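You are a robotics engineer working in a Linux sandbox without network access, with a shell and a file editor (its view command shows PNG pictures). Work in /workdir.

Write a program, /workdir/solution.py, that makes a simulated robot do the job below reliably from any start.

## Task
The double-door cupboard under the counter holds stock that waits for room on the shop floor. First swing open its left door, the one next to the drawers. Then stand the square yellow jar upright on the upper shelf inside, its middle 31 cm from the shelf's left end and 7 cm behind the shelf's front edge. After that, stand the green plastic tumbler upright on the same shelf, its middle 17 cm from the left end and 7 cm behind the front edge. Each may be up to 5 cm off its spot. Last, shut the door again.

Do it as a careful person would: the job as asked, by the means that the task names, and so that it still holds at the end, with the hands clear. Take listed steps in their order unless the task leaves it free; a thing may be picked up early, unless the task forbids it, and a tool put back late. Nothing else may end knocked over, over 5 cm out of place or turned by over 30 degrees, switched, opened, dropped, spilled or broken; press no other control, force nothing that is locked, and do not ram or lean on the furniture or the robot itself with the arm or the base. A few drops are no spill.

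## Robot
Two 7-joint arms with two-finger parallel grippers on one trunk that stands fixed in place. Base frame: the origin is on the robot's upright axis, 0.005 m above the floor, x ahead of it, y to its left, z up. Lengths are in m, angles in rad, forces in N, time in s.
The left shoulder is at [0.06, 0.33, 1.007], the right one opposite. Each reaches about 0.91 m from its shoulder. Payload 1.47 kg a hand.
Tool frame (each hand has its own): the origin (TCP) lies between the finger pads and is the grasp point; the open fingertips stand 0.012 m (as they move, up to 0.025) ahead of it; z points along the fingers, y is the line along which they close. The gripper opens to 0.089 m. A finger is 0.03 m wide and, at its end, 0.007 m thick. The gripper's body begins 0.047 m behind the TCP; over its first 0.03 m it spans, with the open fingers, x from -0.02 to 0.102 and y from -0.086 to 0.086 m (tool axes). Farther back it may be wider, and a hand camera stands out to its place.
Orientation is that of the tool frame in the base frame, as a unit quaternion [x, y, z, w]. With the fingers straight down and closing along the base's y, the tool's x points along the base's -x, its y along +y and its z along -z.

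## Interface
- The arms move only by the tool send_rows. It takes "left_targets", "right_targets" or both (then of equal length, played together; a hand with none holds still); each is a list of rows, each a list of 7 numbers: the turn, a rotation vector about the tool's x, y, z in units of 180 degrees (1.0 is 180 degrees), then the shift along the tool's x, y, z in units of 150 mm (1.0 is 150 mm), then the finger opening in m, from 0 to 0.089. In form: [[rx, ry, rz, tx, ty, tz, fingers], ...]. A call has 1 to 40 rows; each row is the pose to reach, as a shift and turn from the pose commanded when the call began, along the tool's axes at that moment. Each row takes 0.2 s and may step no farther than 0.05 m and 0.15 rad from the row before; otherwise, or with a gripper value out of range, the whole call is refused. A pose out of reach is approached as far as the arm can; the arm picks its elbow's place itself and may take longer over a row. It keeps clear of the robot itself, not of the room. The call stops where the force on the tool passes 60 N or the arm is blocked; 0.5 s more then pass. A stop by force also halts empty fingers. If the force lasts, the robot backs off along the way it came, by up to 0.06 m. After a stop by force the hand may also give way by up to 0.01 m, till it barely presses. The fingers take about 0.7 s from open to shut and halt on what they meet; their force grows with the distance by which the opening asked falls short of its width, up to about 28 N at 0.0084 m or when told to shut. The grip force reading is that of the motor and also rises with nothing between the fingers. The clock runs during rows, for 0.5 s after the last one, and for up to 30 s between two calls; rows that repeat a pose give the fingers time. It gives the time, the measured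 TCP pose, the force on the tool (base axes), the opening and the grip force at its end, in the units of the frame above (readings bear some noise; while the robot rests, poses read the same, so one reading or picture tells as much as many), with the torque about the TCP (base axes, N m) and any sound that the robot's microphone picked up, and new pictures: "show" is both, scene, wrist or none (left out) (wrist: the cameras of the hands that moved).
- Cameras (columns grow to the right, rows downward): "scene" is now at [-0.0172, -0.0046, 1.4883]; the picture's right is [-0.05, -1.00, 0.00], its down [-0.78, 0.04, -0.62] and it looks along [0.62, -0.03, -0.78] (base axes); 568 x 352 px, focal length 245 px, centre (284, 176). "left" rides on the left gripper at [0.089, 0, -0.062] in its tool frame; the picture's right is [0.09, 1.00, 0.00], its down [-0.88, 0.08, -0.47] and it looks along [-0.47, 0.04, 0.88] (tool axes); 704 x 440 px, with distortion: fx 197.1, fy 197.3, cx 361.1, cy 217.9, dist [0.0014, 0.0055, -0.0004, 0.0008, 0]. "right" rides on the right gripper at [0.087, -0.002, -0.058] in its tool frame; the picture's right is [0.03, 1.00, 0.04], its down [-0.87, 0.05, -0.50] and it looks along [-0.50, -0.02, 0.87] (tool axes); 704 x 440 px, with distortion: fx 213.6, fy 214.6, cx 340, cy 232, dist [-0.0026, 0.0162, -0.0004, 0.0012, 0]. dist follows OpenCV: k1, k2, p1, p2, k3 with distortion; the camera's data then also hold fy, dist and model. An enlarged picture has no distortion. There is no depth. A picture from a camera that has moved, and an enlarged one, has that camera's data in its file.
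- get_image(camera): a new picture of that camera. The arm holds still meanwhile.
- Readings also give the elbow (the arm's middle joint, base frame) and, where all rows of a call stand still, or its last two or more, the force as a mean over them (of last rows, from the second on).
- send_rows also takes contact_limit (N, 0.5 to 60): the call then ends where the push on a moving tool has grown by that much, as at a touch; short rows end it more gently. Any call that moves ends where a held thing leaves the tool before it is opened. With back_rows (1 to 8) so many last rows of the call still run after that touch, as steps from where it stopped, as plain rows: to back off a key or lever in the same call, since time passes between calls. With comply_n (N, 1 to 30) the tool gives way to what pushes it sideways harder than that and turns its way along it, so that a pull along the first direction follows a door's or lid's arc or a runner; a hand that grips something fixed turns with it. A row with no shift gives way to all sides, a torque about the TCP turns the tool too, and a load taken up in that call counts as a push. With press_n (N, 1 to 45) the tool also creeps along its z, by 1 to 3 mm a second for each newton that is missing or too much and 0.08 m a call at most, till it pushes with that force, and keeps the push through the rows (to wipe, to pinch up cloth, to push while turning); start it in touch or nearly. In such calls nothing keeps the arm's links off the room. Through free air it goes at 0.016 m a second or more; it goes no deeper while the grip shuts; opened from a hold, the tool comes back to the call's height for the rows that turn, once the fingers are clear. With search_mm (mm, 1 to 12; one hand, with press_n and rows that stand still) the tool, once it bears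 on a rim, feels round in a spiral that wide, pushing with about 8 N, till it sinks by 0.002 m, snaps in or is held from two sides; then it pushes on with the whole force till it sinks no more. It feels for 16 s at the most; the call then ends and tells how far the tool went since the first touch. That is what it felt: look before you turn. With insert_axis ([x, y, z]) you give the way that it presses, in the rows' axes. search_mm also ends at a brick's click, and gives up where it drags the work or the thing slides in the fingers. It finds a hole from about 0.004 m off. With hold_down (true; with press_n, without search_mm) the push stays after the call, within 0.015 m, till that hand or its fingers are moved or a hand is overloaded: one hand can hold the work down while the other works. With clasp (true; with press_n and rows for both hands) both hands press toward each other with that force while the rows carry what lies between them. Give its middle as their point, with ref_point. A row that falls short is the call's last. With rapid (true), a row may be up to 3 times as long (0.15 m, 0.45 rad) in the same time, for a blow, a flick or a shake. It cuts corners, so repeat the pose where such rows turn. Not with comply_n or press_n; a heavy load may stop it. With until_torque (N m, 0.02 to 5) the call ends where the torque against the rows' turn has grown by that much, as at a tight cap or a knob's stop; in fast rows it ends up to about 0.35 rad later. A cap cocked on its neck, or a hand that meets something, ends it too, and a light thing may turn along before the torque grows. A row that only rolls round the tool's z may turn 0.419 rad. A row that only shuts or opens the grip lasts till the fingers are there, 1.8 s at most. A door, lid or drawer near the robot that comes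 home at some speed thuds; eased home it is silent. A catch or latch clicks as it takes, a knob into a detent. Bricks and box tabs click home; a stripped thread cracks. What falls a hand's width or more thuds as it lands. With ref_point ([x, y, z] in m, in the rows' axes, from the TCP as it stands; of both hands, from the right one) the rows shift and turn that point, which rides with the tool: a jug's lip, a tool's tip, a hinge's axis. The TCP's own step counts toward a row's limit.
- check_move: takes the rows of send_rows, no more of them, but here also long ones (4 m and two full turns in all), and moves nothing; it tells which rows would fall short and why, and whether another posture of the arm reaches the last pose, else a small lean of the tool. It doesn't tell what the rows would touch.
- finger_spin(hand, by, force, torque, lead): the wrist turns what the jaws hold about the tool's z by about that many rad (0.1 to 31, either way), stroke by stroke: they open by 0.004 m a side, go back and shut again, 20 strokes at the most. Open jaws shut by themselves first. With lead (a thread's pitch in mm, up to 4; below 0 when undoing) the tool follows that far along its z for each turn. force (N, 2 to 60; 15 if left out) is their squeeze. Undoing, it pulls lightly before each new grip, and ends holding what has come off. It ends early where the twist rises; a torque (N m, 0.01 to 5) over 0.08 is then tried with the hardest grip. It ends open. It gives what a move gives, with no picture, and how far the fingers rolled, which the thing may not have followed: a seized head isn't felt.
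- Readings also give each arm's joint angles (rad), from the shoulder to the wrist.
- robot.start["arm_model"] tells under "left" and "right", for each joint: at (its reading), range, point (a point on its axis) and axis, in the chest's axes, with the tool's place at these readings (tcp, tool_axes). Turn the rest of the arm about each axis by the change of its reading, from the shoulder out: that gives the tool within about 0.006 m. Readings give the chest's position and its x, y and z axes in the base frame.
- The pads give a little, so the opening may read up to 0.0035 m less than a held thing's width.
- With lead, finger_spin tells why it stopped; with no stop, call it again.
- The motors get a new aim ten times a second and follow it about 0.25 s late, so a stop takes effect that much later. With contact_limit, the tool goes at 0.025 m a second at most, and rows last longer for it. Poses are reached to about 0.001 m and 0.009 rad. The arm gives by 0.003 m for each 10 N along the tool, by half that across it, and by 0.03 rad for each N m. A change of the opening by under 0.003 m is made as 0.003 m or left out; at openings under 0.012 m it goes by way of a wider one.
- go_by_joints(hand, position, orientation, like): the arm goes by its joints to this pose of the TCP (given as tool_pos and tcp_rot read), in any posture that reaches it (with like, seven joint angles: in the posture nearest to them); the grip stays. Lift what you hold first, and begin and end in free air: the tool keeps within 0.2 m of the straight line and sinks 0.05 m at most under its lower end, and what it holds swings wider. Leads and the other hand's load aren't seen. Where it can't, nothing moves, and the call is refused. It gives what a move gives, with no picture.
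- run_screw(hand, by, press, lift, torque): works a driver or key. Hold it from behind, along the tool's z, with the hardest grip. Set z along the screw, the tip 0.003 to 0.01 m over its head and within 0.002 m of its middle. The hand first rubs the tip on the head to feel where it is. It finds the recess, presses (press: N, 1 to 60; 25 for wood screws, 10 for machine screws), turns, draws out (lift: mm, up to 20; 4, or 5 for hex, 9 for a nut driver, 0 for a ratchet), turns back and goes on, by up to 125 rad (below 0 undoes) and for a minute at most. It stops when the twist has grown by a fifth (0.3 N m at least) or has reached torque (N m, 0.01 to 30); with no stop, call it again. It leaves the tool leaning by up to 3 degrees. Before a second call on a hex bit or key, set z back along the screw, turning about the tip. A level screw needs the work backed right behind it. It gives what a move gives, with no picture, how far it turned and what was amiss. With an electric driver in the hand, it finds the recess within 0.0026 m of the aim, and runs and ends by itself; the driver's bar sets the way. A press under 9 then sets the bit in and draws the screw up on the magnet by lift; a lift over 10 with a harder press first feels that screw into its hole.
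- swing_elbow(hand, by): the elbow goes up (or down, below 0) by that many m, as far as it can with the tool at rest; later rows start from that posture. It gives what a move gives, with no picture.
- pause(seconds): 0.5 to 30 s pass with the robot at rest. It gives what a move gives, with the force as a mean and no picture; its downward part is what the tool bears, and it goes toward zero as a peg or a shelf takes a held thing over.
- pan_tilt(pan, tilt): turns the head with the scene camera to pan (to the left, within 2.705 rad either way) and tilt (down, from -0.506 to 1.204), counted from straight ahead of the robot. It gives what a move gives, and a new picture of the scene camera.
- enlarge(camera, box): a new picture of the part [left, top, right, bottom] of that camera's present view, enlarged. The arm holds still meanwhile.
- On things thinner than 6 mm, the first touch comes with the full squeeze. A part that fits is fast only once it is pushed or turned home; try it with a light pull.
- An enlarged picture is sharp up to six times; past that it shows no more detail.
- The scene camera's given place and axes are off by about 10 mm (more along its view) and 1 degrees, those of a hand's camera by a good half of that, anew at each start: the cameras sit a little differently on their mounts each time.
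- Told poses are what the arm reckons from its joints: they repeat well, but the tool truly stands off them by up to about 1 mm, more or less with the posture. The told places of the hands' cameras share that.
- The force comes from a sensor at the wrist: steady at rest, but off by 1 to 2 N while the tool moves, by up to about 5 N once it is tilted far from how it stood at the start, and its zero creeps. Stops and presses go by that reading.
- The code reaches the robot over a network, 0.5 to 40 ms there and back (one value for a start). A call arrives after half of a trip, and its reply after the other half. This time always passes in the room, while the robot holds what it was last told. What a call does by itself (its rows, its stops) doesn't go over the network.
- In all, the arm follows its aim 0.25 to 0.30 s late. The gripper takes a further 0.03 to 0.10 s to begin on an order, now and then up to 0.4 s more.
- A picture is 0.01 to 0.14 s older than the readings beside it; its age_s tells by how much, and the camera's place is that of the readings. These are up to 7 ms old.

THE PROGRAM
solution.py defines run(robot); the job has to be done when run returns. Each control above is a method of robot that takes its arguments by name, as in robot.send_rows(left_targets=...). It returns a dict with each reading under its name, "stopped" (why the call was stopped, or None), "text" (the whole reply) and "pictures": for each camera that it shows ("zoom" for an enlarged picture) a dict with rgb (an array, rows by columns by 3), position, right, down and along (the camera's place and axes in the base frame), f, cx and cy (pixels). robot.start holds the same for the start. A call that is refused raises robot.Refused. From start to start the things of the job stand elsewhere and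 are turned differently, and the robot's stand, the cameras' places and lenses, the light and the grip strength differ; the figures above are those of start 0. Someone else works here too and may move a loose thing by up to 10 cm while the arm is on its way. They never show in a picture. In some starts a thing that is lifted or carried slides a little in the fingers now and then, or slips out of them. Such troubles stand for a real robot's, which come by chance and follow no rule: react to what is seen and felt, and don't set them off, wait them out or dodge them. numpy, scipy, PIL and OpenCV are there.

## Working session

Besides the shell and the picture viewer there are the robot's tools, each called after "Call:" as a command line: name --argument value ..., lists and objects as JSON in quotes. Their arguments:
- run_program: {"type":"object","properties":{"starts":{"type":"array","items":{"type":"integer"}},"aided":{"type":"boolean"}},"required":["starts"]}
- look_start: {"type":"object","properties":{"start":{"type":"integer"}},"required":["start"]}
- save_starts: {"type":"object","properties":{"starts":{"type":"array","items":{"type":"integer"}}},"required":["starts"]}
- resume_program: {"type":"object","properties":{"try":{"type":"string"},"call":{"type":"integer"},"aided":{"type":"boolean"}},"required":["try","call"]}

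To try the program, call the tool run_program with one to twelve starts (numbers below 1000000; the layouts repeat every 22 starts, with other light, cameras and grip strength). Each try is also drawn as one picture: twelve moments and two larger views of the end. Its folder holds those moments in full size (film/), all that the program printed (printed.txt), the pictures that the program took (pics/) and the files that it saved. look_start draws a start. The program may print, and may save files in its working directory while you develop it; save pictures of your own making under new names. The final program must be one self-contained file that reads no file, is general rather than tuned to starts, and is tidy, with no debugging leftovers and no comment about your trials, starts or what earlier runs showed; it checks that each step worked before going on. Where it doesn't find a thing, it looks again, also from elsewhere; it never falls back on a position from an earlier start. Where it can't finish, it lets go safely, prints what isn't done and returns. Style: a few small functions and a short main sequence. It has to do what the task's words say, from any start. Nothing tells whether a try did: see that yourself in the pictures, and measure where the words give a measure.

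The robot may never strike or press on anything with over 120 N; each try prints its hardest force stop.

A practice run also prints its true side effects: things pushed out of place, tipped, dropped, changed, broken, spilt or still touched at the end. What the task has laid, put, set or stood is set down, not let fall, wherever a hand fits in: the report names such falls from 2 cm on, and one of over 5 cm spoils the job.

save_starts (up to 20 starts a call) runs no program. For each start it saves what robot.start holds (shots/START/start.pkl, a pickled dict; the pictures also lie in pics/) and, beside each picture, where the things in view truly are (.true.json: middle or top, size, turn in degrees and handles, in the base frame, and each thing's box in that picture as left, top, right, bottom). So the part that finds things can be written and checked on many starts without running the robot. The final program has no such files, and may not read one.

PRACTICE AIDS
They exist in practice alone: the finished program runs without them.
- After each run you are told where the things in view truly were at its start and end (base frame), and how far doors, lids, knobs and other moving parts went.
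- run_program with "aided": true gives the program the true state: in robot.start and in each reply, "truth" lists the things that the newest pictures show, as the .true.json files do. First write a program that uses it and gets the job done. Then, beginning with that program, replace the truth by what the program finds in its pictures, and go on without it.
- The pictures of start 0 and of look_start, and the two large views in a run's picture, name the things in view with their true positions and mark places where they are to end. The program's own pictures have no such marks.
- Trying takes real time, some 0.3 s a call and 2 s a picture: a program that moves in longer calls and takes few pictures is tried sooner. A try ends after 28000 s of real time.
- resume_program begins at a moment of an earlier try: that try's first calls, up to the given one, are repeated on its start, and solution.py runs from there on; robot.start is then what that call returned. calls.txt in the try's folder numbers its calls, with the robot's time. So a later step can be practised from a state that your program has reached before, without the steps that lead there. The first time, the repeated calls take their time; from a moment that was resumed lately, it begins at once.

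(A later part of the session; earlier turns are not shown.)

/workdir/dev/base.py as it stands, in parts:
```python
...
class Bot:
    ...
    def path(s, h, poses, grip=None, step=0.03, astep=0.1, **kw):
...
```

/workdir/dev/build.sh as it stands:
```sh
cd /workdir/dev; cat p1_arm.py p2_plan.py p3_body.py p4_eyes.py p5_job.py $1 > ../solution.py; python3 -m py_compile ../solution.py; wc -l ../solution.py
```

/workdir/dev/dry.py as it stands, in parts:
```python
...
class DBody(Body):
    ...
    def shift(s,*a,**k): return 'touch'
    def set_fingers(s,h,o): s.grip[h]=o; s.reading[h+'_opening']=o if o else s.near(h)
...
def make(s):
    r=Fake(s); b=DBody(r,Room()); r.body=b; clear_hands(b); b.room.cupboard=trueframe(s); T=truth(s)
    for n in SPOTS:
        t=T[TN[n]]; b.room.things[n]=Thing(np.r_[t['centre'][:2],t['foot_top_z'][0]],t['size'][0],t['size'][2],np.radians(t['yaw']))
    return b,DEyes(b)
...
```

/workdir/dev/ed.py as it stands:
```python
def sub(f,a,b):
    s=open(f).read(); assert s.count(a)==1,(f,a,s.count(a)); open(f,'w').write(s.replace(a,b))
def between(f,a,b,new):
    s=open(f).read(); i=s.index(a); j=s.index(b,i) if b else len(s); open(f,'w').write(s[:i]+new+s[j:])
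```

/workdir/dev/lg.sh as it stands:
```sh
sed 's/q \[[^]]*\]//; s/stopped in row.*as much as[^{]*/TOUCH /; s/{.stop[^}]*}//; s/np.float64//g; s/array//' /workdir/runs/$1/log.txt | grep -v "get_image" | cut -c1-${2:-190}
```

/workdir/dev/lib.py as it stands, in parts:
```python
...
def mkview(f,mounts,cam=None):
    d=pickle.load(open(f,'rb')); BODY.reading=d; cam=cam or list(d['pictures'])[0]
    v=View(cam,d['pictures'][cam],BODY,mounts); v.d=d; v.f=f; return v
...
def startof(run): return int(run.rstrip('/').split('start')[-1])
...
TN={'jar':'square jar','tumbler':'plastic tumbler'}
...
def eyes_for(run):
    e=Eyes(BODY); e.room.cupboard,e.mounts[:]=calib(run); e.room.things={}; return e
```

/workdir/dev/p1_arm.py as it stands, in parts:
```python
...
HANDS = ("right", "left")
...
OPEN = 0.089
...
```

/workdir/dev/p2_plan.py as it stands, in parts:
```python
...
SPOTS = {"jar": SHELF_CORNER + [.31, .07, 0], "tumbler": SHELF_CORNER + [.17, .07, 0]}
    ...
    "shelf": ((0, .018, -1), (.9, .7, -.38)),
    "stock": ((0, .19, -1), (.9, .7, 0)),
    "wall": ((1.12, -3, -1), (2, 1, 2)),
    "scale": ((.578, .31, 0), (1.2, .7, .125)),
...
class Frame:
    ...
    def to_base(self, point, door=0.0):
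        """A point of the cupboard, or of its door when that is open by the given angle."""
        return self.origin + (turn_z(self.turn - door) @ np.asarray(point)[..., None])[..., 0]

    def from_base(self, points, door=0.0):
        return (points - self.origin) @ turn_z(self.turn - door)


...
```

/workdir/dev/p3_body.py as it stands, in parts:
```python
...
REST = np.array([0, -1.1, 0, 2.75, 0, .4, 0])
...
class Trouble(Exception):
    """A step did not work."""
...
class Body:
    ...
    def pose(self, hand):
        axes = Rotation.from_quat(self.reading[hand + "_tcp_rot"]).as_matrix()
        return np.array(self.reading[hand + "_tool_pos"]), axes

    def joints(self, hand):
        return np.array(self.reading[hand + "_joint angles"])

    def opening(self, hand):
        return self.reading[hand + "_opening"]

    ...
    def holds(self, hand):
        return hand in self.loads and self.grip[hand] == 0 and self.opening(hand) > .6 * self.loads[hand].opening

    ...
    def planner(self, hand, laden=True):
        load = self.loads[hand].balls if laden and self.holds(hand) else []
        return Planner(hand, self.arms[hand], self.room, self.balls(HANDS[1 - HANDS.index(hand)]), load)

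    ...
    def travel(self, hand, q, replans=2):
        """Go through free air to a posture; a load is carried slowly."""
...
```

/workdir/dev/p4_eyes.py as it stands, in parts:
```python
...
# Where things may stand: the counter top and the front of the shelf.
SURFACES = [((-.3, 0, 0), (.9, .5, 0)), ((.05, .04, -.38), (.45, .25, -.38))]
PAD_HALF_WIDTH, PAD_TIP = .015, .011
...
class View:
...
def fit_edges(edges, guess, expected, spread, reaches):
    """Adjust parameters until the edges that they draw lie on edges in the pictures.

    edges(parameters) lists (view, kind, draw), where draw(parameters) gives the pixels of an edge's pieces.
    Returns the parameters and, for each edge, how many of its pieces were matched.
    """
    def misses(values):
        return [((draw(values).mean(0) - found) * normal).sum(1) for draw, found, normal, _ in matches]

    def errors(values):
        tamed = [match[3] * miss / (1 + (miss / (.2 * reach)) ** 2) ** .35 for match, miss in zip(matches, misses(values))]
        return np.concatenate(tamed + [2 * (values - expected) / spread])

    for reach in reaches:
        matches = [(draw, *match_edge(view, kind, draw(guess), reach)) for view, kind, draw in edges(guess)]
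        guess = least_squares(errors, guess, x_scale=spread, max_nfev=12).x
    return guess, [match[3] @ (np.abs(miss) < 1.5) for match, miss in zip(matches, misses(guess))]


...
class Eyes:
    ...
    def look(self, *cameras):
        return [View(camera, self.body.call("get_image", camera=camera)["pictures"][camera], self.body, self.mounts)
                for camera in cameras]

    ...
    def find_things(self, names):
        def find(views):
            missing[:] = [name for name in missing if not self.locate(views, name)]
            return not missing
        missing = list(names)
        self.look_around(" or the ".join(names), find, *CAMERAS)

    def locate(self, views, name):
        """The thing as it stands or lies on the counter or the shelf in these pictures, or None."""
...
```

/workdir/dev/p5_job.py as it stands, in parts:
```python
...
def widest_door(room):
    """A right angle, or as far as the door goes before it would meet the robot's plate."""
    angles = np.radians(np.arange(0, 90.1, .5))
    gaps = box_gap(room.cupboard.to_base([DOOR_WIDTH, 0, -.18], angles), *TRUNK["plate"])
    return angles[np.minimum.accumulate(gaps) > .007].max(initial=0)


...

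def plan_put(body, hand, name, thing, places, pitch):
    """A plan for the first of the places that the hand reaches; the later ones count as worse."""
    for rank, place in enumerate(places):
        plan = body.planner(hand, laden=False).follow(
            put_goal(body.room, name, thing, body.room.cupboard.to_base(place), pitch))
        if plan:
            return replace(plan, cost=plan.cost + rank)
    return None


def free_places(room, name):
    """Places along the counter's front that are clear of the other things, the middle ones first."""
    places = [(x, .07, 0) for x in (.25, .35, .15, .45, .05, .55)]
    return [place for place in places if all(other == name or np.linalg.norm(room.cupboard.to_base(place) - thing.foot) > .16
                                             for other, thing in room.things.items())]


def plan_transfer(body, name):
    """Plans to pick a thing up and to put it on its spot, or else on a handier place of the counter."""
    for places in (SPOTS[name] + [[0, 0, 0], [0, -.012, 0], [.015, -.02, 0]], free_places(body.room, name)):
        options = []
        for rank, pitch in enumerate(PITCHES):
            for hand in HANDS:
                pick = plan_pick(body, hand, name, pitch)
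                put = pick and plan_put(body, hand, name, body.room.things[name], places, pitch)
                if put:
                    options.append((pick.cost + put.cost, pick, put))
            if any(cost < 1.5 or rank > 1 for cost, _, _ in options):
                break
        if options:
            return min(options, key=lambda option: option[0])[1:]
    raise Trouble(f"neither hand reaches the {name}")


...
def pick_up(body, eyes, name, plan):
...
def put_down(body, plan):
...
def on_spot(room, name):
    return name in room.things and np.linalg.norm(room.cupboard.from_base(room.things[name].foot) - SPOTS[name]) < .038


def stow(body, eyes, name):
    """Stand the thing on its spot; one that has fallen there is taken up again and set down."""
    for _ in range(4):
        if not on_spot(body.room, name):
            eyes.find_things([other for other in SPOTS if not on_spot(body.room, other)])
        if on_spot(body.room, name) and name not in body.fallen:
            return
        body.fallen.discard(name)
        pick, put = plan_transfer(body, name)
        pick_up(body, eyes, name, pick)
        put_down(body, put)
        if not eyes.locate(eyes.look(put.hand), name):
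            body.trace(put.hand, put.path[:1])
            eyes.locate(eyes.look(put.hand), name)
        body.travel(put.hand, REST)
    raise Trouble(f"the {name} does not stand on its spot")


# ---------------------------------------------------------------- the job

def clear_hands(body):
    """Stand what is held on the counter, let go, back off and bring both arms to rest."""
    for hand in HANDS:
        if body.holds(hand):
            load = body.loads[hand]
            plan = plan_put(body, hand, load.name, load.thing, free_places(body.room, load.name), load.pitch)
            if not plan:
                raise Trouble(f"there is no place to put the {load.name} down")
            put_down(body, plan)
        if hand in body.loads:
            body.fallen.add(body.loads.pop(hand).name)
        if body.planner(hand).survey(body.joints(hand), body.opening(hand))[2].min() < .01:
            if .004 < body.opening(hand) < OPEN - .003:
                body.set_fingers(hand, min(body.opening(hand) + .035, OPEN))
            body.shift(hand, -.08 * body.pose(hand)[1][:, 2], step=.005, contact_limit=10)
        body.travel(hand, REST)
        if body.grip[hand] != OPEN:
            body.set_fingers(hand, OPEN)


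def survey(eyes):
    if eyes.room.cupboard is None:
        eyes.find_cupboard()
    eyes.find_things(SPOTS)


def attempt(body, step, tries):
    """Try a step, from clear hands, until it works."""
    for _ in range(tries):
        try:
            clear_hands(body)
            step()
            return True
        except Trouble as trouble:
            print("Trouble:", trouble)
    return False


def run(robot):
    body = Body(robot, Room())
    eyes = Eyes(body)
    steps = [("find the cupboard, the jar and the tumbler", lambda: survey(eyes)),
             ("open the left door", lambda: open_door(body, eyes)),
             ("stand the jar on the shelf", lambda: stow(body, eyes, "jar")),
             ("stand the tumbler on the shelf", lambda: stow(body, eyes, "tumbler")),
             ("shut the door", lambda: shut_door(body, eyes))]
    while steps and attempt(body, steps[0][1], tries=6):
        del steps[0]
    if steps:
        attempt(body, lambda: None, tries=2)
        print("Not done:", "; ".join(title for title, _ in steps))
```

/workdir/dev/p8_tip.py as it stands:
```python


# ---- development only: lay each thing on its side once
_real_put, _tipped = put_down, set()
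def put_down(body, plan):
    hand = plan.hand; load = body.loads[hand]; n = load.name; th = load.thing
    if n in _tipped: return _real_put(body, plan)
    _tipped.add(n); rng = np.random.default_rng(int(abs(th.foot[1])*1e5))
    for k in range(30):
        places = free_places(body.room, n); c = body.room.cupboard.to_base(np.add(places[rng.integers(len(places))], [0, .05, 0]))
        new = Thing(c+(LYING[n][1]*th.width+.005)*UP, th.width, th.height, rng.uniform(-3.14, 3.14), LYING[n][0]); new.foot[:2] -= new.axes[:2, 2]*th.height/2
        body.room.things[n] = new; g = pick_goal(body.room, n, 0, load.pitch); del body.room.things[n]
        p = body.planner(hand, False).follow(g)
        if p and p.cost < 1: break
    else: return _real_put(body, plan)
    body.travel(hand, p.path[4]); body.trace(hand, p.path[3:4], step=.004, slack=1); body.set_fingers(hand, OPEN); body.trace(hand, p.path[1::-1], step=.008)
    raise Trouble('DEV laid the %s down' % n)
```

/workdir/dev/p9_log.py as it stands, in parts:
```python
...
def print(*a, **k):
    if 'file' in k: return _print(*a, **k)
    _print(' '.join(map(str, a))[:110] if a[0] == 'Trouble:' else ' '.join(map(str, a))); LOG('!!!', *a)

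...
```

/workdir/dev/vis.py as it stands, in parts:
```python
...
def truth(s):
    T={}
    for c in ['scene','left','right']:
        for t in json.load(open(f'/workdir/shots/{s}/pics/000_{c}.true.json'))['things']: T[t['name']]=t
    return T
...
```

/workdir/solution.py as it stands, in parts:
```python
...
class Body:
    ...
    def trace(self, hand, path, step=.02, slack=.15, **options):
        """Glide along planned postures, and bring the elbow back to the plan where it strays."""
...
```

View /workdir/dev/m.png

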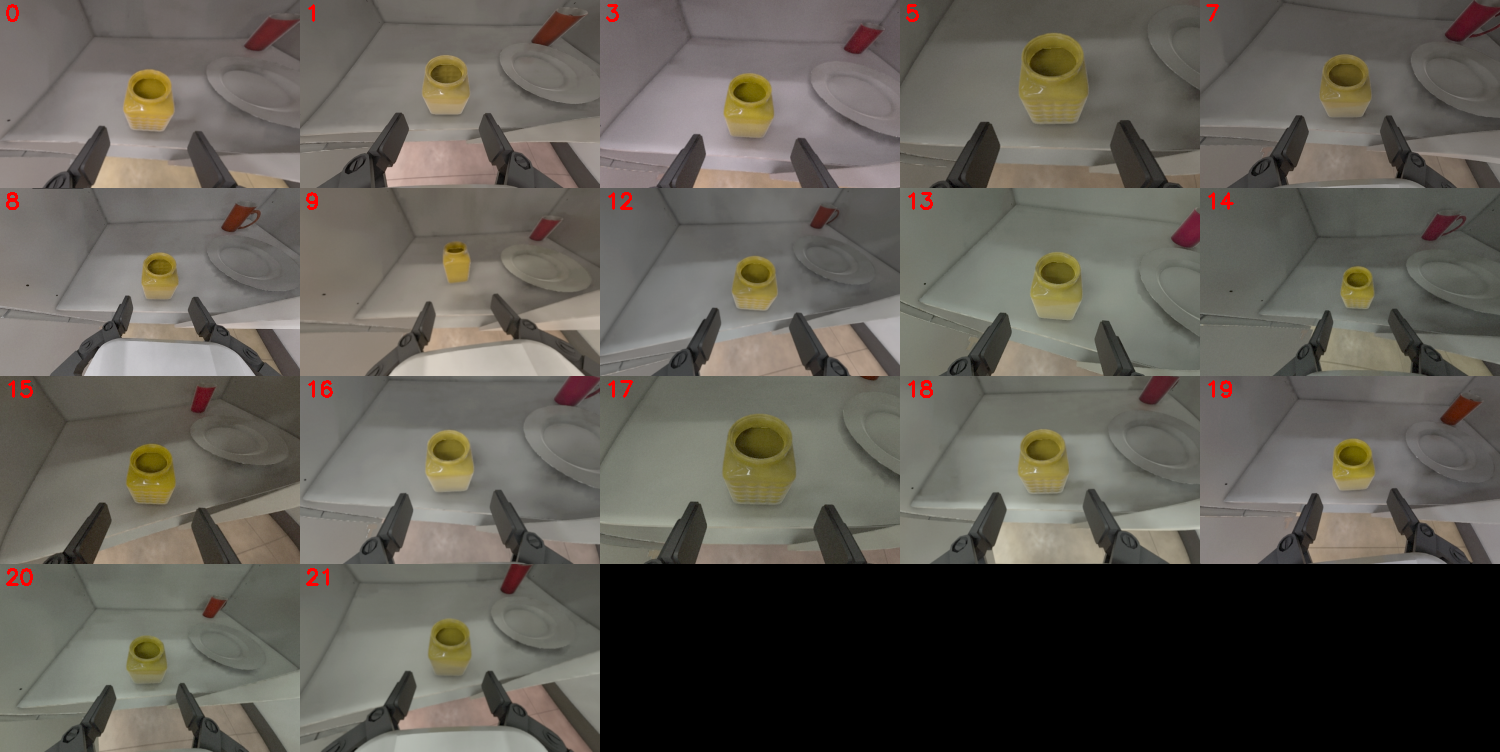

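```bash
cd /workdir/dev; mkdir -p bak14; cp p[1-5]_*.py bak14/; cat > e1.py <<'E'
from ed import *
sub('p2_plan.py','''    "stock": ((0, .19, -1), (.9, .7, 0)),\n''','''    "back": ((0, .4, -1), (.9, .7, 0)),\n''')
sub('p4_eyes.py','((.05, .04, -.38), (.45, .25, -.38))','((.05, .04, -.38), (.45, .35, -.38))')
sub('p5_job.py','''    places = [(x, .07, 0) for x in (.25, .35, .15, .45, .05, .55)]
    return [place for place in places if all(other == name or np.linalg.norm(room.cupboard.to_base(place) - thing.foot) > .16
                                             for other, thing in room.things.items())]
''','''    others = [room.cupboard.from_base(thing.foot) for other, thing in room.things.items() if other != name]
    places = [(x, y, 0) for x in (.3, .15, .45, 0) for y in (.12, .07)]
    return [place for place in places if all(np.linalg.norm(place - foot) > .16 for foot in others)]
''')
sub('p5_job.py','''    """Plans to pick a thing up and to put it on its spot, or else on a handier place of the counter."""
    for places in (SPOTS[name] + [[0, 0, 0], [0, -.012, 0], [.015, -.02, 0]], free_places(body.room, name)):
''','''    """Plans to pick a thing up and to put it on its spot; if it lies or stands badly, first on the counter."""
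    thing = body.room.things[name]
    shelf, counter = SPOTS[name] + [[0, 0, 0], [0, -.012, 0], [.015, -.02, 0]], free_places(body.room, name)
    for places in (counter, shelf) if thing.tilt else (shelf, counter):
''')
sub('p5_job.py','plan_put(body, hand, name, body.room.things[name], places, pitch)','plan_put(body, hand, name, thing, places, pitch)')
between('p5_job.py','def clear_hands(body):','def survey(eyes):','''def unload(body, eyes, hand):
    """Stand the hand's load on the counter, or, if it has slipped out, see where it has come to rest."""
    load = body.loads[hand]
    if body.holds(hand):
        plan = plan_put(body, hand, load.name, load.thing, free_places(body.room, load.name), load.pitch)
        if not plan:
            raise Trouble(f"there is no place to put the {load.name} down")
        put_down(body, plan)
    else:
        body.fallen.add(body.loads.pop(hand).name)
        body.set_fingers(hand, OPEN)
    eyes.locate(eyes.look(hand), load.name)


def clear_hands(body, eyes):
    """Let go of everything, back off and bring both arms to rest."""
    for hand in HANDS:
        if hand in body.loads:
            unload(body, eyes, hand)
        if body.planner(hand).survey(body.joints(hand), body.opening(hand))[2].min() < .01:
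            if .004 < body.opening(hand) < OPEN - .003:
                body.set_fingers(hand, min(body.opening(hand) + .035, OPEN))
            body.shift(hand, -.08 * body.pose(hand)[1][:, 2], step=.005, contact_limit=10)
        body.travel(hand, REST)
        if body.grip[hand] != OPEN:
            body.set_fingers(hand, OPEN)


''')
sub('p5_job.py','def attempt(body, step, tries):','def attempt(body, eyes, step, tries):')
sub('p5_job.py','            clear_hands(body)\n','            clear_hands(body, eyes)\n')
sub('p5_job.py','attempt(body, steps[0][1], tries=6)','attempt(body, eyes, steps[0][1], tries=10)')
sub('p5_job.py','attempt(body, lambda: None, tries=2)','attempt(body, eyes, lambda: None, tries=2)')
sub('dry.py','clear_hands(b); b.room','clear_hands(b,None); b.room')
sub('dry.py','; clear_hands(b)\n','; clear_hands(b,e)\n')
E
python3 e1.py; awk 'length>120{print FILENAME": "FNR": "length}' p[1-5]_[abejp]*.py; (python3 dry.py "range(0,22,2)" > d0.txt &  python3 dry.py "range(1,22,2)" > d1.txt; wait); cat d0.txt d1.txt
```

```text
p4_eyes.py: 122: 123
0 door 72 jar r0.45(0.3+0.3) tumbler r0.45(0.1+0.6) 13s 73
2 door 90 jar r0.45(0.4+0.3) tumbler r0.45(0.1+0.4) 11s 69
4 door 90 jar r0.45(0.3+0.3) tumbler r0.45(0.1+0.4) 12s 73
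6 door 90 jar r0.45(0.3+0.6) tumbler r0.45(0.3+1.0) 15s 75
8 door 90 jar r0.45(0.2+0.3) tumbler r0.45(0.1+0.4) 11s 72
10 door 90 jar r0.45(0.2+1.1) tumbler l0.45(0.1+1.1) 10s 68
12 door 90 jar r0.45(0.2+0.3) tumbler r0.45(0.1+0.3) 13s 82
14 door 90 jar r0.45(0.2+0.5) tumbler l0.45(0.1+0.6) 14s 72
16 door 90 jar r0.45(0.2+0.5) tumbler r0.45(0.1+0.7) 10s 67
18 door 59 jar l0.45(0.3+0.4) tumbler r0.62(0.1+2.0) 16s 70
20 door 69 jar l0.45(0.3+0.3) tumbler l0.45(0.2+1.4) 16s 75
1 door 90 jar r0.45(0.3+0.2) tumbler r0.45(0.1+0.3) 12s 69
3 door 90 jar r0.45(0.1+0.3) tumbler r0.45(0.1+0.4) 9s 67
5 door 90 jar r0.45(0.2+0.3) tumbler r0.45(0.1+0.4) 10s 69
7 door 90 jar r0.62(0.3+1.1) tumbler l0.45(0.1+0.4) 13s 74
9 door 90 jar r0.45(0.3+0.5) tumbler l0.45(0.1+1.2) 10s 67
11 door 90 jar r0.45(0.2+0.3) tumbler r0.45(0.1+0.3) 9s 68
13 door 90 jar r0.45(0.3+0.3) tumbler r0.45(0.2+0.7) 10s 66
15 door 90 jar r0.45(0.2+0.3) tumbler r0.45(0.1+0.8) 11s 71
17 door 90 jar r0.45(0.2+0.2) tumbler r0.45(0.1+0.3) 10s 70
19 door 90 jar r0.45(0.2+0.7) tumbler r0.45(0.2+0.9) 10s 69
21 door 75 jar l0.45(0.4+0.5) tumbler l0.45(0.1+0.4) 15s 74
```

```bash
cd /workdir/dev; cat > t12.py <<'E'
from lib import *
runs=[r for r in sorted(glob.glob('/workdir/runs/0*_start*')) if int(os.path.basename(r)[:3])>=9 and os.path.exists(r+'/log.txt')]
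for r in runs[int(sys.argv[1])::2]:
    L=[l for l in open(r+'/log.txt') if re.match(r'\d+ stow/look ',l)]
    if len(L)<2: continue
    try: e=eyes_for(r)
    except Exception as x: print(r,x); continue
    e.room.door=widest_door(e.room); T=truth(startof(r)%22); e.sizes={n:(T[TN[n]]['size'][0],T[TN[n]]['size'][2]) for n in SPOTS}
    v=mkview(glob.glob(r+'/v%03d_*'%int(L[-1].split()[0]))[0],e.mounts)
    out=os.path.basename(r)
    for n in SPOTS:
        t=e.locate([v],n); out+=' %s %s'%(n,t and (np.int32((e.room.cupboard.from_base(t.foot)-SPOTS[n])*1000).tolist(),t.tilt))
    print(out,flush=True)
E
(python3 t12.py 0 > d0.txt & python3 t12.py 1 > d1.txt; wait); cat d0.txt d1.txt
```

```text
011_start13 jar ([0, -1, 0], 0.0) tumbler ([1, -1, 0], 0.0)
011_start15 jar ([-1, 0, 0], 0.0) tumbler ([0, -1, 0], 0.0)
012_start0 jar ([1, 0, 0], 0.0) tumbler ([0, 0, 0], 0.0)
012_start12 jar ([3, 4, 0], 0.0) tumbler ([0, 1, 0], 0.0)
012_start20 jar ([1, 3, 0], 0.0) tumbler ([0, 0, 0], 0.0)
012_start7 jar ([1, 0, 0], 0.0) tumbler ([0, 0, 0], 0.0)
014_start0 jar ([2, 1, 0], 0.0) tumbler ([-1, 1, 0], 0.0)
014_start20 jar ([0, 2, 0], 0.0) tumbler ([1, -14, 0], 0.0)
014_start5 jar ([1, 0, 0], 0.0) tumbler ([0, 0, 0], 0.0)
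011_start14 jar ([1, 2, 0], 0.0) tumbler ([0, 0, 0], 0.0)
011_start16 jar ([1, 0, 0], 0.0) tumbler ([0, 1, 0], 0.0)
012_start1 jar ([4, 4, 0], 0.0) tumbler ([-1, 0, 0], 0.0)
012_start17 jar ([1, 0, 0], 0.0) tumbler ([0, 0, 0], 0.0)
012_start19 jar ([3, 0, 0], 0.0) tumbler ([-1, 1, 0], 0.0)
012_start21 jar ([3, 0, 0], 0.0) tumbler ([0, 0, 0], 0.0)
012_start8 jar ([0, 0, 0], 0.0) tumbler ([0, -1, 0], 0.0)
014_start18 jar ([4, 2, 0], 0.0) tumbler ([2, -10, 0], 0.0)
014_start3 jar ([1, 5, 0], 0.0) tumbler ([0, -2, 0], 0.0)
```

```bash
cd /workdir/dev; cat > e2.py <<'E'
from ed import *
between('p5_job.py','def stow(body, eyes, name):','# ---------------------------------------------------------------- the job','''def inspect(body, eyes, name, plan):
    """Look at the thing just put down, if need be from farther back, and at what is already on the shelf."""
    views = eyes.look(plan.hand)
    for other in SPOTS:
        if on_spot(body.room, other):
            eyes.locate(views, other)
    if eyes.locate(views, name):
        return True
    body.trace(plan.hand, plan.path[:1])
    return bool(eyes.locate(eyes.look(plan.hand), name))


def stow(body, eyes, name):
    """Stand the thing on its spot; one that has fallen there is taken up again and set down."""
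    seen = on_spot(body.room, name)
    for _ in range(4):
        if not seen:
            eyes.find_things([other for other in SPOTS if not on_spot(body.room, other)])
        if on_spot(body.room, name) and name not in body.fallen:
            return
        body.fallen.discard(name)
        pick, put = plan_transfer(body, name)
        pick_up(body, eyes, name, pick)
        put_down(body, put)
        seen = inspect(body, eyes, name, put)
        body.travel(put.hand, REST)
    raise Trouble(f"the {name} does not stand on its spot")


''')
sub('p5_job.py','''             ("shut the door",''','''             ("make sure that the jar is still on its spot", lambda: stow(body, eyes, "jar")),
             ("shut the door",''')
sub('p4_eyes.py','''        tamed = [match[3] * miss / (1 + (miss / (.2 * reach)) ** 2) ** .35 for match, miss in zip(matches, misses(values))]
''','''        tamed = [sure * miss / (1 + (miss / (.2 * reach)) ** 2) ** .35
                 for (*_, sure), miss in zip(matches, misses(values))]
''')
sub('p4_eyes.py','[match[3] @ (np.abs(miss) < 1.5) for match, miss in','[sure @ (np.abs(miss) < 1.5) for (*_, sure), miss in')
E
python3 e2.py; sh build.sh "p8_tip.py p9_log.py"; python3 -m pyflakes ../solution.py 2>&1 | head
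```

```text
1271 ../solution.py
python3.13: No module named pyflakes
```

Call:
run_program --starts '[9,23,29,32,36,43]' --aided true

```text
start 9: the program ran to its end; ended at 323 s after 152 calls; force stops 0; side effects: yellow jar is still touched; picture: runs/015_start9/film.png
truly, at the start (base frame, m): left double base unit door middle [0.68, -0.045, 0.515], turned to 0.0 degrees (shut 0.0, open 108.0); square jar middle [0.88, -0.255, 0.965], turned -103.0 degrees; plastic tumbler middle [0.844, 0.137, 0.96], turned -9.0 degrees
truly, at the end (base frame, m): left double base unit door middle [0.441, 0.163, 0.515], turned to 90.0 degrees (shut 0.0, open 108.0); square jar middle [0.787, -0.12, 0.965], turned -75.0 degrees; top double base unit shelf top [0.974, -0.262, 0.524], turned -88.0 degrees; plastic tumbler middle [0.844, 0.137, 0.96], turned -9.0 degrees; sunflower jug middle [1.009, 0.018, 0.98], turned -23.0 degrees; sunflower plate middle [1.047, 0.205, 0.917], turned -36.0 degrees
truly, parts that move: left double base unit door turns from 0 (shut) to 108 (open) degrees: 0 at the start, 0 to 90.1 on the way, 90 at the end; right double base unit door turns from 0 (shut) to 108 (open) degrees: 0 at the start, 0 to 0 on the way, 0 at the end; shop scale tare button slides from 0 (shut) to 2 (open) mm: -0 at the start, -0 to -0 on the way, -0 at the end
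Trouble: DEV laid the jar down
Trouble: stopped in row 7 (right hand): the held thing left the tool; the commanded pose is now the measured o
Trouble: stopped in row 22 (right hand): the force on the tool changed by as much as was asked; the commanded 
Trouble: stopped in row 22 (right hand): the force on the tool changed by as much as was asked; the commanded 
Trouble: stopped in row 22 (right hand): the force on the tool changed by as much as was asked; the commanded 
Trouble: stopped in row 22 (right hand): the force on the tool changed by as much as was asked; the commanded 
Trouble: stopped in row 22 (right hand): the force on the tool changed by as much as was asked; the commanded 
Trouble: stopped in row 22 (right hand): the force on the tool changed by as much as was asked; the commanded 
Trouble: stopped in row 22 (right hand): the force on the tool changed by as much as was asked; the commanded 
Trouble: stopped in row 22 (right hand): the force on the tool changed by as much as was asked; the commanded 
Trouble: stopped in row 22 (right hand): the force on the tool changed by as much as was asked; the commanded 
Trouble: stopped in row 22 (right hand): the force on the tool changed by as much as was asked; the commanded 
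Not done: stand the jar on the shelf; stand the tumbler on the shelf; make sure that the jar is still on its spot; shut the door

start 23: the program ran to its end; ended at 431 s after 148 calls; force stops 0; side effects: yellow jar tipped; picture: runs/015_start23/film.png
truly, at the start (base frame, m): left double base unit door middle [0.564, -0.063, 0.516], turned to 0.0 degrees (shut 0.0, open 108.0); square jar middle [0.673, -0.348, 0.964], turned -33.0 degrees; plastic tumbler middle [0.706, -0.002, 0.963], turned -82.0 degrees
truly, at the end (base frame, m): left double base unit door middle [0.516, 0.251, 0.516], turned to 90.1 degrees (shut 0.0, open 108.0); square jar middle [0.644, -0.225, 0.945], turned 139.0 degrees; plastic tumbler middle [0.706, -0.002, 0.963], turned -82.0 degrees; shop scale tare button middle [0.418, -0.683, 0.969], slid to -0.0 (shut 0.0, open 0.002)
truly, parts that move: left double base unit door turns from 0 (shut) to 108 (open) degrees: 0 at the start, 0 to 90.1 on the way, 90.1 at the end; shop scale tare button slides from 0 (shut) to 2 (open) mm: -0 at the start, -0 to -0 on the way, -0 at the end; right double base unit door turns from 0 (shut) to 108 (open) degrees: 0 at the start, 0 to 0 on the way, 0 at the end
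Trouble: the jar is no longer where it was
Trouble: DEV laid the jar down
Trouble: the jar is no longer where it was
Trouble: the jar is no longer where it was
Trouble: the jar is no longer where it was
Trouble: the jar is no longer where it was
Trouble: the jar is no longer where it was
Trouble: the jar is no longer where it was
Trouble: the jar is no longer where it was
Trouble: the jar is no longer where it was
Not done: stand the jar on the shelf; stand the tumbler on the shelf; make sure that the jar is still on its spot; shut the door

start 29: the program ran to its end; ended at 502 s after 251 calls; force stops 0; side effects: none; picture: runs/015_start29/film.png
truly, at the start (base frame, m): left double base unit door middle [0.663, 0.183, 0.51], turned to 0.0 degrees (shut 0.0, open 108.0); square jar middle [0.843, -0.2, 0.956], turned -96.0 degrees; plastic tumbler middle [0.673, 0.318, 0.958], turned 32.0 degrees
truly, at the end (base frame, m): left double base unit door middle [0.663, 0.183, 0.51], turned to -0.0 degrees (shut 0.0, open 108.0); square jar middle [0.755, 0.075, 0.576], turned -105.0 degrees; top double base unit shelf top [0.946, -0.048, 0.519], turned -91.0 degrees; plastic tumbler middle [0.759, 0.214, 0.578], turned 21.0 degrees
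truly, parts that move: left double base unit door turns from 0 (shut) to 108 (open) degrees: 0 at the start, 0 to 90.3 on the way, -0 at the end; right double base unit door turns from 0 (shut) to 108 (open) degrees: 0 at the start, 0 to 0 on the way, 0 at the end; shop scale tare button slides from 0 (shut) to 2 (open) mm: -0 at the start, -0 to -0 on the way, -0 at the end
Trouble: DEV laid the jar down
Trouble: DEV laid the tumbler down

start 32: the program ran to its end; ended at 388 s after 205 calls; force stops 0; side effects: none; picture: runs/015_start32/film.png
truly, at the start (base frame, m): left double base unit door middle [0.722, 0.035, 0.52], turned to 0.0 degrees (shut 0.0, open 108.0); square jar middle [0.794, -0.389, 0.966], turned 134.0 degrees; plastic tumbler middle [0.781, 0.019, 0.969], turned 49.0 degrees
truly, at the end (base frame, m): left double base unit door middle [0.722, 0.035, 0.52], turned to -0.0 degrees (shut 0.0, open 108.0); square jar middle [0.812, -0.076, 0.586], turned 166.0 degrees; top double base unit shelf top [0.998, -0.204, 0.53], turned -93.0 degrees; plastic tumbler middle [0.819, 0.064, 0.589], turned 79.0 degrees
truly, parts that move: left double base unit door turns from 0 (shut) to 108 (open) degrees: 0 at the start, 0 to 90 on the way, -0 at the end; right double base unit door turns from 0 (shut) to 108 (open) degrees: 0 at the start, 0 to 0 on the way, 0 at the end; shop scale tare button slides from 0 (shut) to 2 (open) mm: -0 at the start, -0 to -0 on the way, -0 at the end; top drawer slides from 0 (shut) to 475 (open) mm: 0 at the start, 0 to 0 on the way, 0 at the end
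Trouble: the jar is no longer where it was
Trouble: DEV laid the tumbler down

start 36: the program ran to its end; ended at 641 s after 321 calls; force stops 0; side effects: none; picture: runs/015_start36/film.png
truly, at the start (base frame, m): left double base unit door middle [0.644, 0.011, 0.508], turned to 0.0 degrees (shut 0.0, open 108.0); square jar middle [0.734, -0.334, 0.956], turned -137.0 degrees; plastic tumbler middle [0.775, 0.156, 0.954], turned 13.0 degrees
truly, at the end (base frame, m): left double base unit door middle [0.644, 0.011, 0.508], turned to -0.0 degrees (shut 0.0, open 108.0); square jar middle [0.735, -0.1, 0.576], turned -177.0 degrees; top double base unit shelf top [0.924, -0.224, 0.518], turned -92.0 degrees; plastic tumbler middle [0.742, 0.04, 0.574], turned 90.0 degrees
truly, parts that move: left double base unit door turns from 0 (shut) to 108 (open) degrees: 0 at the start, 0 to 89.6 on the way, -0 at the end; right double base unit door turns from 0 (shut) to 108 (open) degrees: 0 at the start, 0 to 0 on the way, 0 at the end; shop scale tare button slides from 0 (shut) to 2 (open) mm: -0 at the start, -0 to -0 on the way, -0 at the end; top drawer slides from 0 (shut) to 475 (open) mm: 0 at the start, 0 to 0 on the way, 0 at the end
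Trouble: the jar is no longer where it was
Trouble: the jar is no longer where it was
Trouble: the jar is no longer where it was
Trouble: DEV laid the jar down
Trouble: DEV laid the tumbler down

start 43: the program ran to its end; ended at 722 s after 340 calls; force stops 0; side effects: green cup tipped; picture: runs/015_start43/film.png
truly, at the start (base frame, m): left double base unit door middle [0.628, 0.192, 0.507], turned to 0.0 degrees (shut 0.0, open 108.0); square jar middle [0.86, -0.032, 0.957], turned 93.0 degrees; plastic tumbler middle [0.766, 0.389, 0.955], turned -26.0 degrees
truly, at the end (base frame, m): left double base unit door middle [0.406, 0.344, 0.507], turned to 73.6 degrees (shut 0.0, open 108.0); square jar middle [0.723, 0.085, 0.577], turned -100.0 degrees; top double base unit shelf top [0.917, -0.032, 0.517], turned -90.0 degrees; plastic tumbler middle [0.741, 0.117, 0.931], turned -180.0 degrees
truly, parts that move: left double base unit door turns from 0 (shut) to 108 (open) degrees: 0 at the start, 0 to 73.6 on the way, 73.6 at the end; right double base unit door turns from 0 (shut) to 108 (open) degrees: 0 at the start, 0 to 0 on the way, 0 at the end; shop scale tare button slides from 0 (shut) to 2 (open) mm: -0 at the start, -0 to -0 on the way, -0 at the end; top drawer slides from 0 (shut) to 475 (open) mm: 0 at the start, 0 to 0 on the way, 0 at the end
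Trouble: the jar is no longer where it was
Trouble: DEV laid the jar down
Trouble: DEV laid the tumbler down
Trouble: the tumbler is no longer where it was
Trouble: the tumbler is no longer where it was
Trouble: the tumbler is no longer where it was
Trouble: the tumbler is no longer where it was
Trouble: the tumbler is no longer where it was
Trouble: the tumbler is no longer where it was
Trouble: the tumbler is no longer where it was
Trouble: the tumbler is no longer where it was
Trouble: the tumbler is no longer where it was
Not done: stand the tumbler on the shelf; make sure that the jar is still on its spot; shut the door
```

```bash
cd /workdir/dev; sh lg.sh 015_start9 260 | sed -n '/DEV laid/,$p' | grep -v "fit_thing\|route\|tumbler" | sed 's/door 90.0//; s/ p \[.*//' | head -70
```

```text
!!! Trouble: DEV laid the jar down
72 129.0 clear_hands/unload/set_fingers r [0.8143, -0.2616, 1.085]  F [0.2, -0.4, -0.9] o 0.0888 0.0     s [0.847, -0.265, 0.943] t89
    locate ('jar', (([ 0.908, -0.274,  0.943]), (0.0775), (0.1222), (171.5))) 5.6s
74 135.4 clear_hands/travel/go r [0.65, -0.2862, 1.14]  F [0.1, 0.2, -0.6] o 0.0888 0.1  dq 0.04    s [0.847, -0.265, 0.943] t89
75 137.7 clear_hands/travel/go r [0.4238, -0.3298, 1.1902]  F [-0.5, 0.3, -2.5] o 0.0888 0.1  dq 0.01    s [0.847, -0.265, 0.943] t89
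    locate ('jar', (([ 0.906, -0.276,  0.942]), (0.0778), (0.1221), (171.3))) 15.6s
    follow ('right', ('jar',), 0.45, None, 0.43) 0.3s
    follow ('right', ('jar',), 0.45, None, 0.3) 0.2s
    follow ('left', ('jar',), 0.45, None, None) 0.0s
79 153.1 stow/pick_up/set_fingers r [0.4241, -0.3299, 1.1905]  F [-0.6, 0.3, -2.5] o 0.0888 0.2     s [0.847, -0.265, 0.943] t89
80 155.9 stow/pick_up/travel/go r [0.6592, -0.2877, 1.1358]  F [0.0, -0.3, -1.1] o 0.0888 0.1  dq 0.03    s [0.847, -0.265, 0.943] t89
81 158.1 stow/pick_up/travel/go r [0.8137, -0.2623, 1.0807]  F [0.6, -0.4, -0.9] o 0.0888 0.1  dq 0.05    s [0.847, -0.265, 0.943] t89
    locate ('jar', (([ 0.908, -0.274,  0.943]), (0.0777), (0.1222), (171.4))) 3.9s
    follow ('right', ('jar',), 0.45, None, 0.44) 0.1s
83 165.5 stow/pick_up/trace/glide r [0.8164, -0.2605, 1.0226]  F [0.2, -0.3, -0.7] o 0.0888 0.0     s [0.847, -0.265, 0.943] t89
    locate ('jar', (([ 0.908, -0.274,  0.943]), (0.0783), (0.1221), (171.5))) 8.8s
    follow ('right', ('jar',), 0.45, None, 0.45) 0.1s
85 174.8 stow/pick_up/trace/glide r [0.8266, -0.2619, 0.9849]  F [0.3, -0.3, -0.7] o 0.0888 0.1     s [0.847, -0.265, 0.943] t89
86 177.1 stow/pick_up/trace/glide r [0.8266, -0.262, 0.9523]  F [0.5, -0.2, -0.6] o 0.0888 0.1     s [0.847, -0.265, 0.943] t89
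    locate ('jar', (([ 0.906, -0.281,  0.943]), (0.0784), (0.1222), (167.3))) 6.4s
88 183.5 stow/pick_up/grasp/set_fingers r [0.8265, -0.2621, 0.9522]  F [0.6, -0.3, -0.6] o 0.0784 27.5     s [0.847, -0.265, 0.943] t89
89 185.5 stow/pick_up/trace/glide r [0.8254, -0.2616, 1.0216]  F [0.2, -0.5, -4.0] o 0.0784 27.8     s [0.846, -0.265, 1.013] t89
90 187.0 put_down/travel/trace/glide r [0.8251, -0.2372, 1.0234]  F [0.0, -0.7, -3.8] o 0.0784 28.1     s [0.845, -0.243, 1.015] t91
91 188.3 put_down/travel/trace/glide r [0.8194, -0.2162, 1.0284]  F [0.4, -0.4, -4.1] o 0.0784 27.7     s [0.839, -0.224, 1.02] t90
92 189.5 put_down/travel/trace/glide r [0.8147, -0.1975, 1.0303]  F [0.7, -0.7, -4.4] o 0.0784 28.1     s [0.833, -0.207, 1.021] t88
93 190.7 put_down/travel/trace/glide r [0.8059, -0.1834, 1.0336]  F [-0.1, -0.4, -4.6] o 0.0784 28.1     s [0.823, -0.195, 1.024] t83
94 191.8 put_down/travel/trace/glide r [0.7972, -0.1744, 1.0354]  F [0.5, -0.8, -4.5] o 0.0784 27.7     s [0.812, -0.187, 1.024] t76
95 193.0 put_down/travel/trace/glide r [0.7857, -0.1671, 1.0405]  F [0.4, -0.4, -4.5] o 0.0784 28.1     s [0.799, -0.18, 1.027] t69
96 194.3 put_down/travel/trace/glide r [0.7732, -0.1662, 1.0429]  F [0.2, -0.2, -4.9] o 0.0784 27.8     s [0.785, -0.178, 1.027] t59
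97 195.5 put_down/travel/trace/glide r [0.7606, -0.1666, 1.0462]  F [0.1, -0.6, -5.6] o 0.0784 28.0     s [0.77, -0.177, 1.028] t49
98 196.6 put_down/travel/trace/glide r [0.7454, -0.171, 1.0511]  F [0.3, -0.1, -5.4] o 0.0784 27.6     s [0.753, -0.179, 1.032] t37
99 197.9 put_down/travel/trace/glide r [0.7287, -0.1603, 1.0558]  F [0.2, -0.1, -5.2] o 0.0784 27.9     s [0.736, -0.165, 1.035] t25
100 199.1 put_down/travel/trace/glide r [0.7092, -0.1519, 1.0611]  F [0.1, -0.3, -5.8] o 0.0784 27.5     s [0.717, -0.153, 1.04] t12
101 200.1 put_down/travel/trace/go r [0.7097, -0.1517, 1.0601]  F [-0.1, -0.3, -5.8] o 0.0784 27.5  dq 0.17    s [0.717, -0.153, 1.039] t12
102 201.2 put_down/travel/trace/glide r [0.6874, -0.1478, 1.0668]  F [-0.2, -0.7, -6.1] o 0.0784 27.3     s [0.695, -0.145, 1.046] t1
103 202.3 put_down/travel/trace/go r [0.6878, -0.1471, 1.0654]  F [-0.2, -0.2, -6.1] o 0.0784 27.9  dq 0.07    s [0.696, -0.144, 1.044] t1
104 207.2 put_down/put_down/trace/glide r [0.7841, -0.1208, 1.0315]  F [-0.2, 0.0, -6.3] o 0.0784 28.1     s [0.792, -0.118, 1.01] t1
105 212.9 put_down/lower/shift/glide r [0.7847, -0.12, 0.9871]  F [-0.2, -0.4, -4.9] o 0.0784 28.1  TOUCH 
106 214.0 put_down/lower/shift/glide r [0.7842, -0.1199, 0.9872]  F [-0.4, 0.2, -3.0] o 0.0784 27.9  TOUCH 
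107 215.2 stow/put_down/put_down/set_fingers r [0.7842, -0.12, 0.9872]  F [-0.2, -0.2, -2.9] o 0.0888 0.0     s [0.792, -0.118, 0.965] t0
108 218.1 put_down/put_down/trace/glide r [0.7072, -0.1415, 1.0263]  F [0.1, -0.3, -2.8] o 0.0888 0.1     s [0.792, -0.118, 0.965] t0
    locate ('jar', (([ 0.794, -0.118,  0.904]), (0.0781), (0.1223), (15.7))) 1.2s
110 221.3 stow/travel/go r [0.4845, -0.2939, 1.1605]  F [0.0, 0.1, -2.2] o 0.0888 0.0  dq 0.01    s [0.792, -0.118, 0.965] t0
111 222.6 stow/travel/go r [0.424, -0.3303, 1.1901]  F [-0.3, 0.1, -2.8] o 0.0888 0.0  dq 0.02    s [0.792, -0.118, 0.965] t0
    follow ('right', ('jar',), 0.45, None, 0.14) 0.3s
    follow ('right', ('jar',), 0.45, None, None) 0.3s
    follow ('right', ('jar',), 0.45, None, 0.54) 0.2s
    follow ('left', ('jar',), 0.45, None, None) 0.3s
    follow ('left', ('jar',), 0.45, None, None) 0.3s
112 224.9 stow/pick_up/set_fingers r [0.4242, -0.33, 1.1903]  F [-0.3, 0.1, -2.8] o 0.0888 0.0     s [0.792, -0.118, 0.965] t0
113 227.4 stow/pick_up/travel/go r [0.6559, -0.1684, 1.0888]  F [-0.2, -0.2, -2.8] o 0.0888 0.0  dq 0.06    s [0.792, -0.118, 0.965] t0
114 228.3 stow/pick_up/travel/go r [0.6789, -0.1509, 1.0762]  F [0.1, -0.7, -2.8] o 0.0888 0.1  dq 0.06    s [0.792, -0.118, 0.965] t0
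    locate ('jar', (([ 0.793, -0.118,  0.904]), (0.0775), (0.1217), (16.0))) 1.3s
    follow ('right', ('jar',), 0.45, None, 0.14) 0.1s
116 231.6 stow/pick_up/trace/glide r [0.7703, -0.1234, 1.0548]  F [-0.2, -0.2, -3.1] o 0.0888 0.0     s [0.792, -0.118, 0.965] t0
    locate ('jar', (([ 0.793, -0.118,  0.904]), (0.0779), (0.1217), (16.6))) 1.9s
    follow ('right', ('jar',), 0.45, None, 0.14) 0.1s
118 235.8 stow/pick_up/trace/glide r [0.7846, -0.1215, 1.0364]  F [-0.3, -0.5, -3.0] o 0.0888 0.0     s [0.792, -0.118, 0.965] t0
119 239.0 stow/pick_up/trace/glide r [0.784, -0.1188, 0.9853]  F [-0.3, -0.2, -3.0] o 0.0888 0.0     s [0.792, -0.118, 0.965] t0
    locate ('jar', (([ 0.793, -0.118,  0.904]), (0.0783), (0.1223), (16.5))) 1.2s
121 241.9 stow/pick_up/grasp/set_fingers r [0.784, -0.1189, 0.9861]  F [0.2, 0.4, 0.7] o 0.0784 28.2     s [0.792, -0.116, 0.965] t0
122 243.9 stow/pick_up/trace/glide r [0.7851, -0.1213, 1.0457]  F [-0.2, -0.1, -6.2] o 0.0648 27.9  stopped in row 7 (right hand): the held thing left the tool; the commanded    s [0.793, -0.118, 0.973] t0
!!! Trouble: stopped in row 7 (right hand): the held thing left the tool; the commanded pose is now the measured one
    follow ('right', ('jar',), 0.45, None, 0.3) 0.2s
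123 245.3 put_down/travel/trace/glide r [0.7378, -0.132, 1.0582]  F [-0.4, -0.2, -5.8] o 0.0648 26.8     s [0.746, -0.13, 0.986] t0
124 247.3 put_down/travel/trace/glide r [0.6878, -0.1474, 1.0674]  F [-0.3, 0.1, -5.8] o 0.0648 27.6     s [0.695, -0.144, 0.992] t1
125 252.3 put_down/put_down/trace/glide r [0.7789, -0.1227, 1.0405]  F [-0.6, -0.1, -3.1] o 0.0648 27.8  TOUCH 
!!! Trouble: TOUCH 
    follow ('right', ('jar',), 0.45, None, 0.3) 0.3s
126 253.7 put_down/travel/trace/glide r [0.7345, -0.1355, 1.055]  F [-0.2, 0.2, -6.0] o 0.0648 27.8     s [0.742, -0.132, 0.98] t1
```

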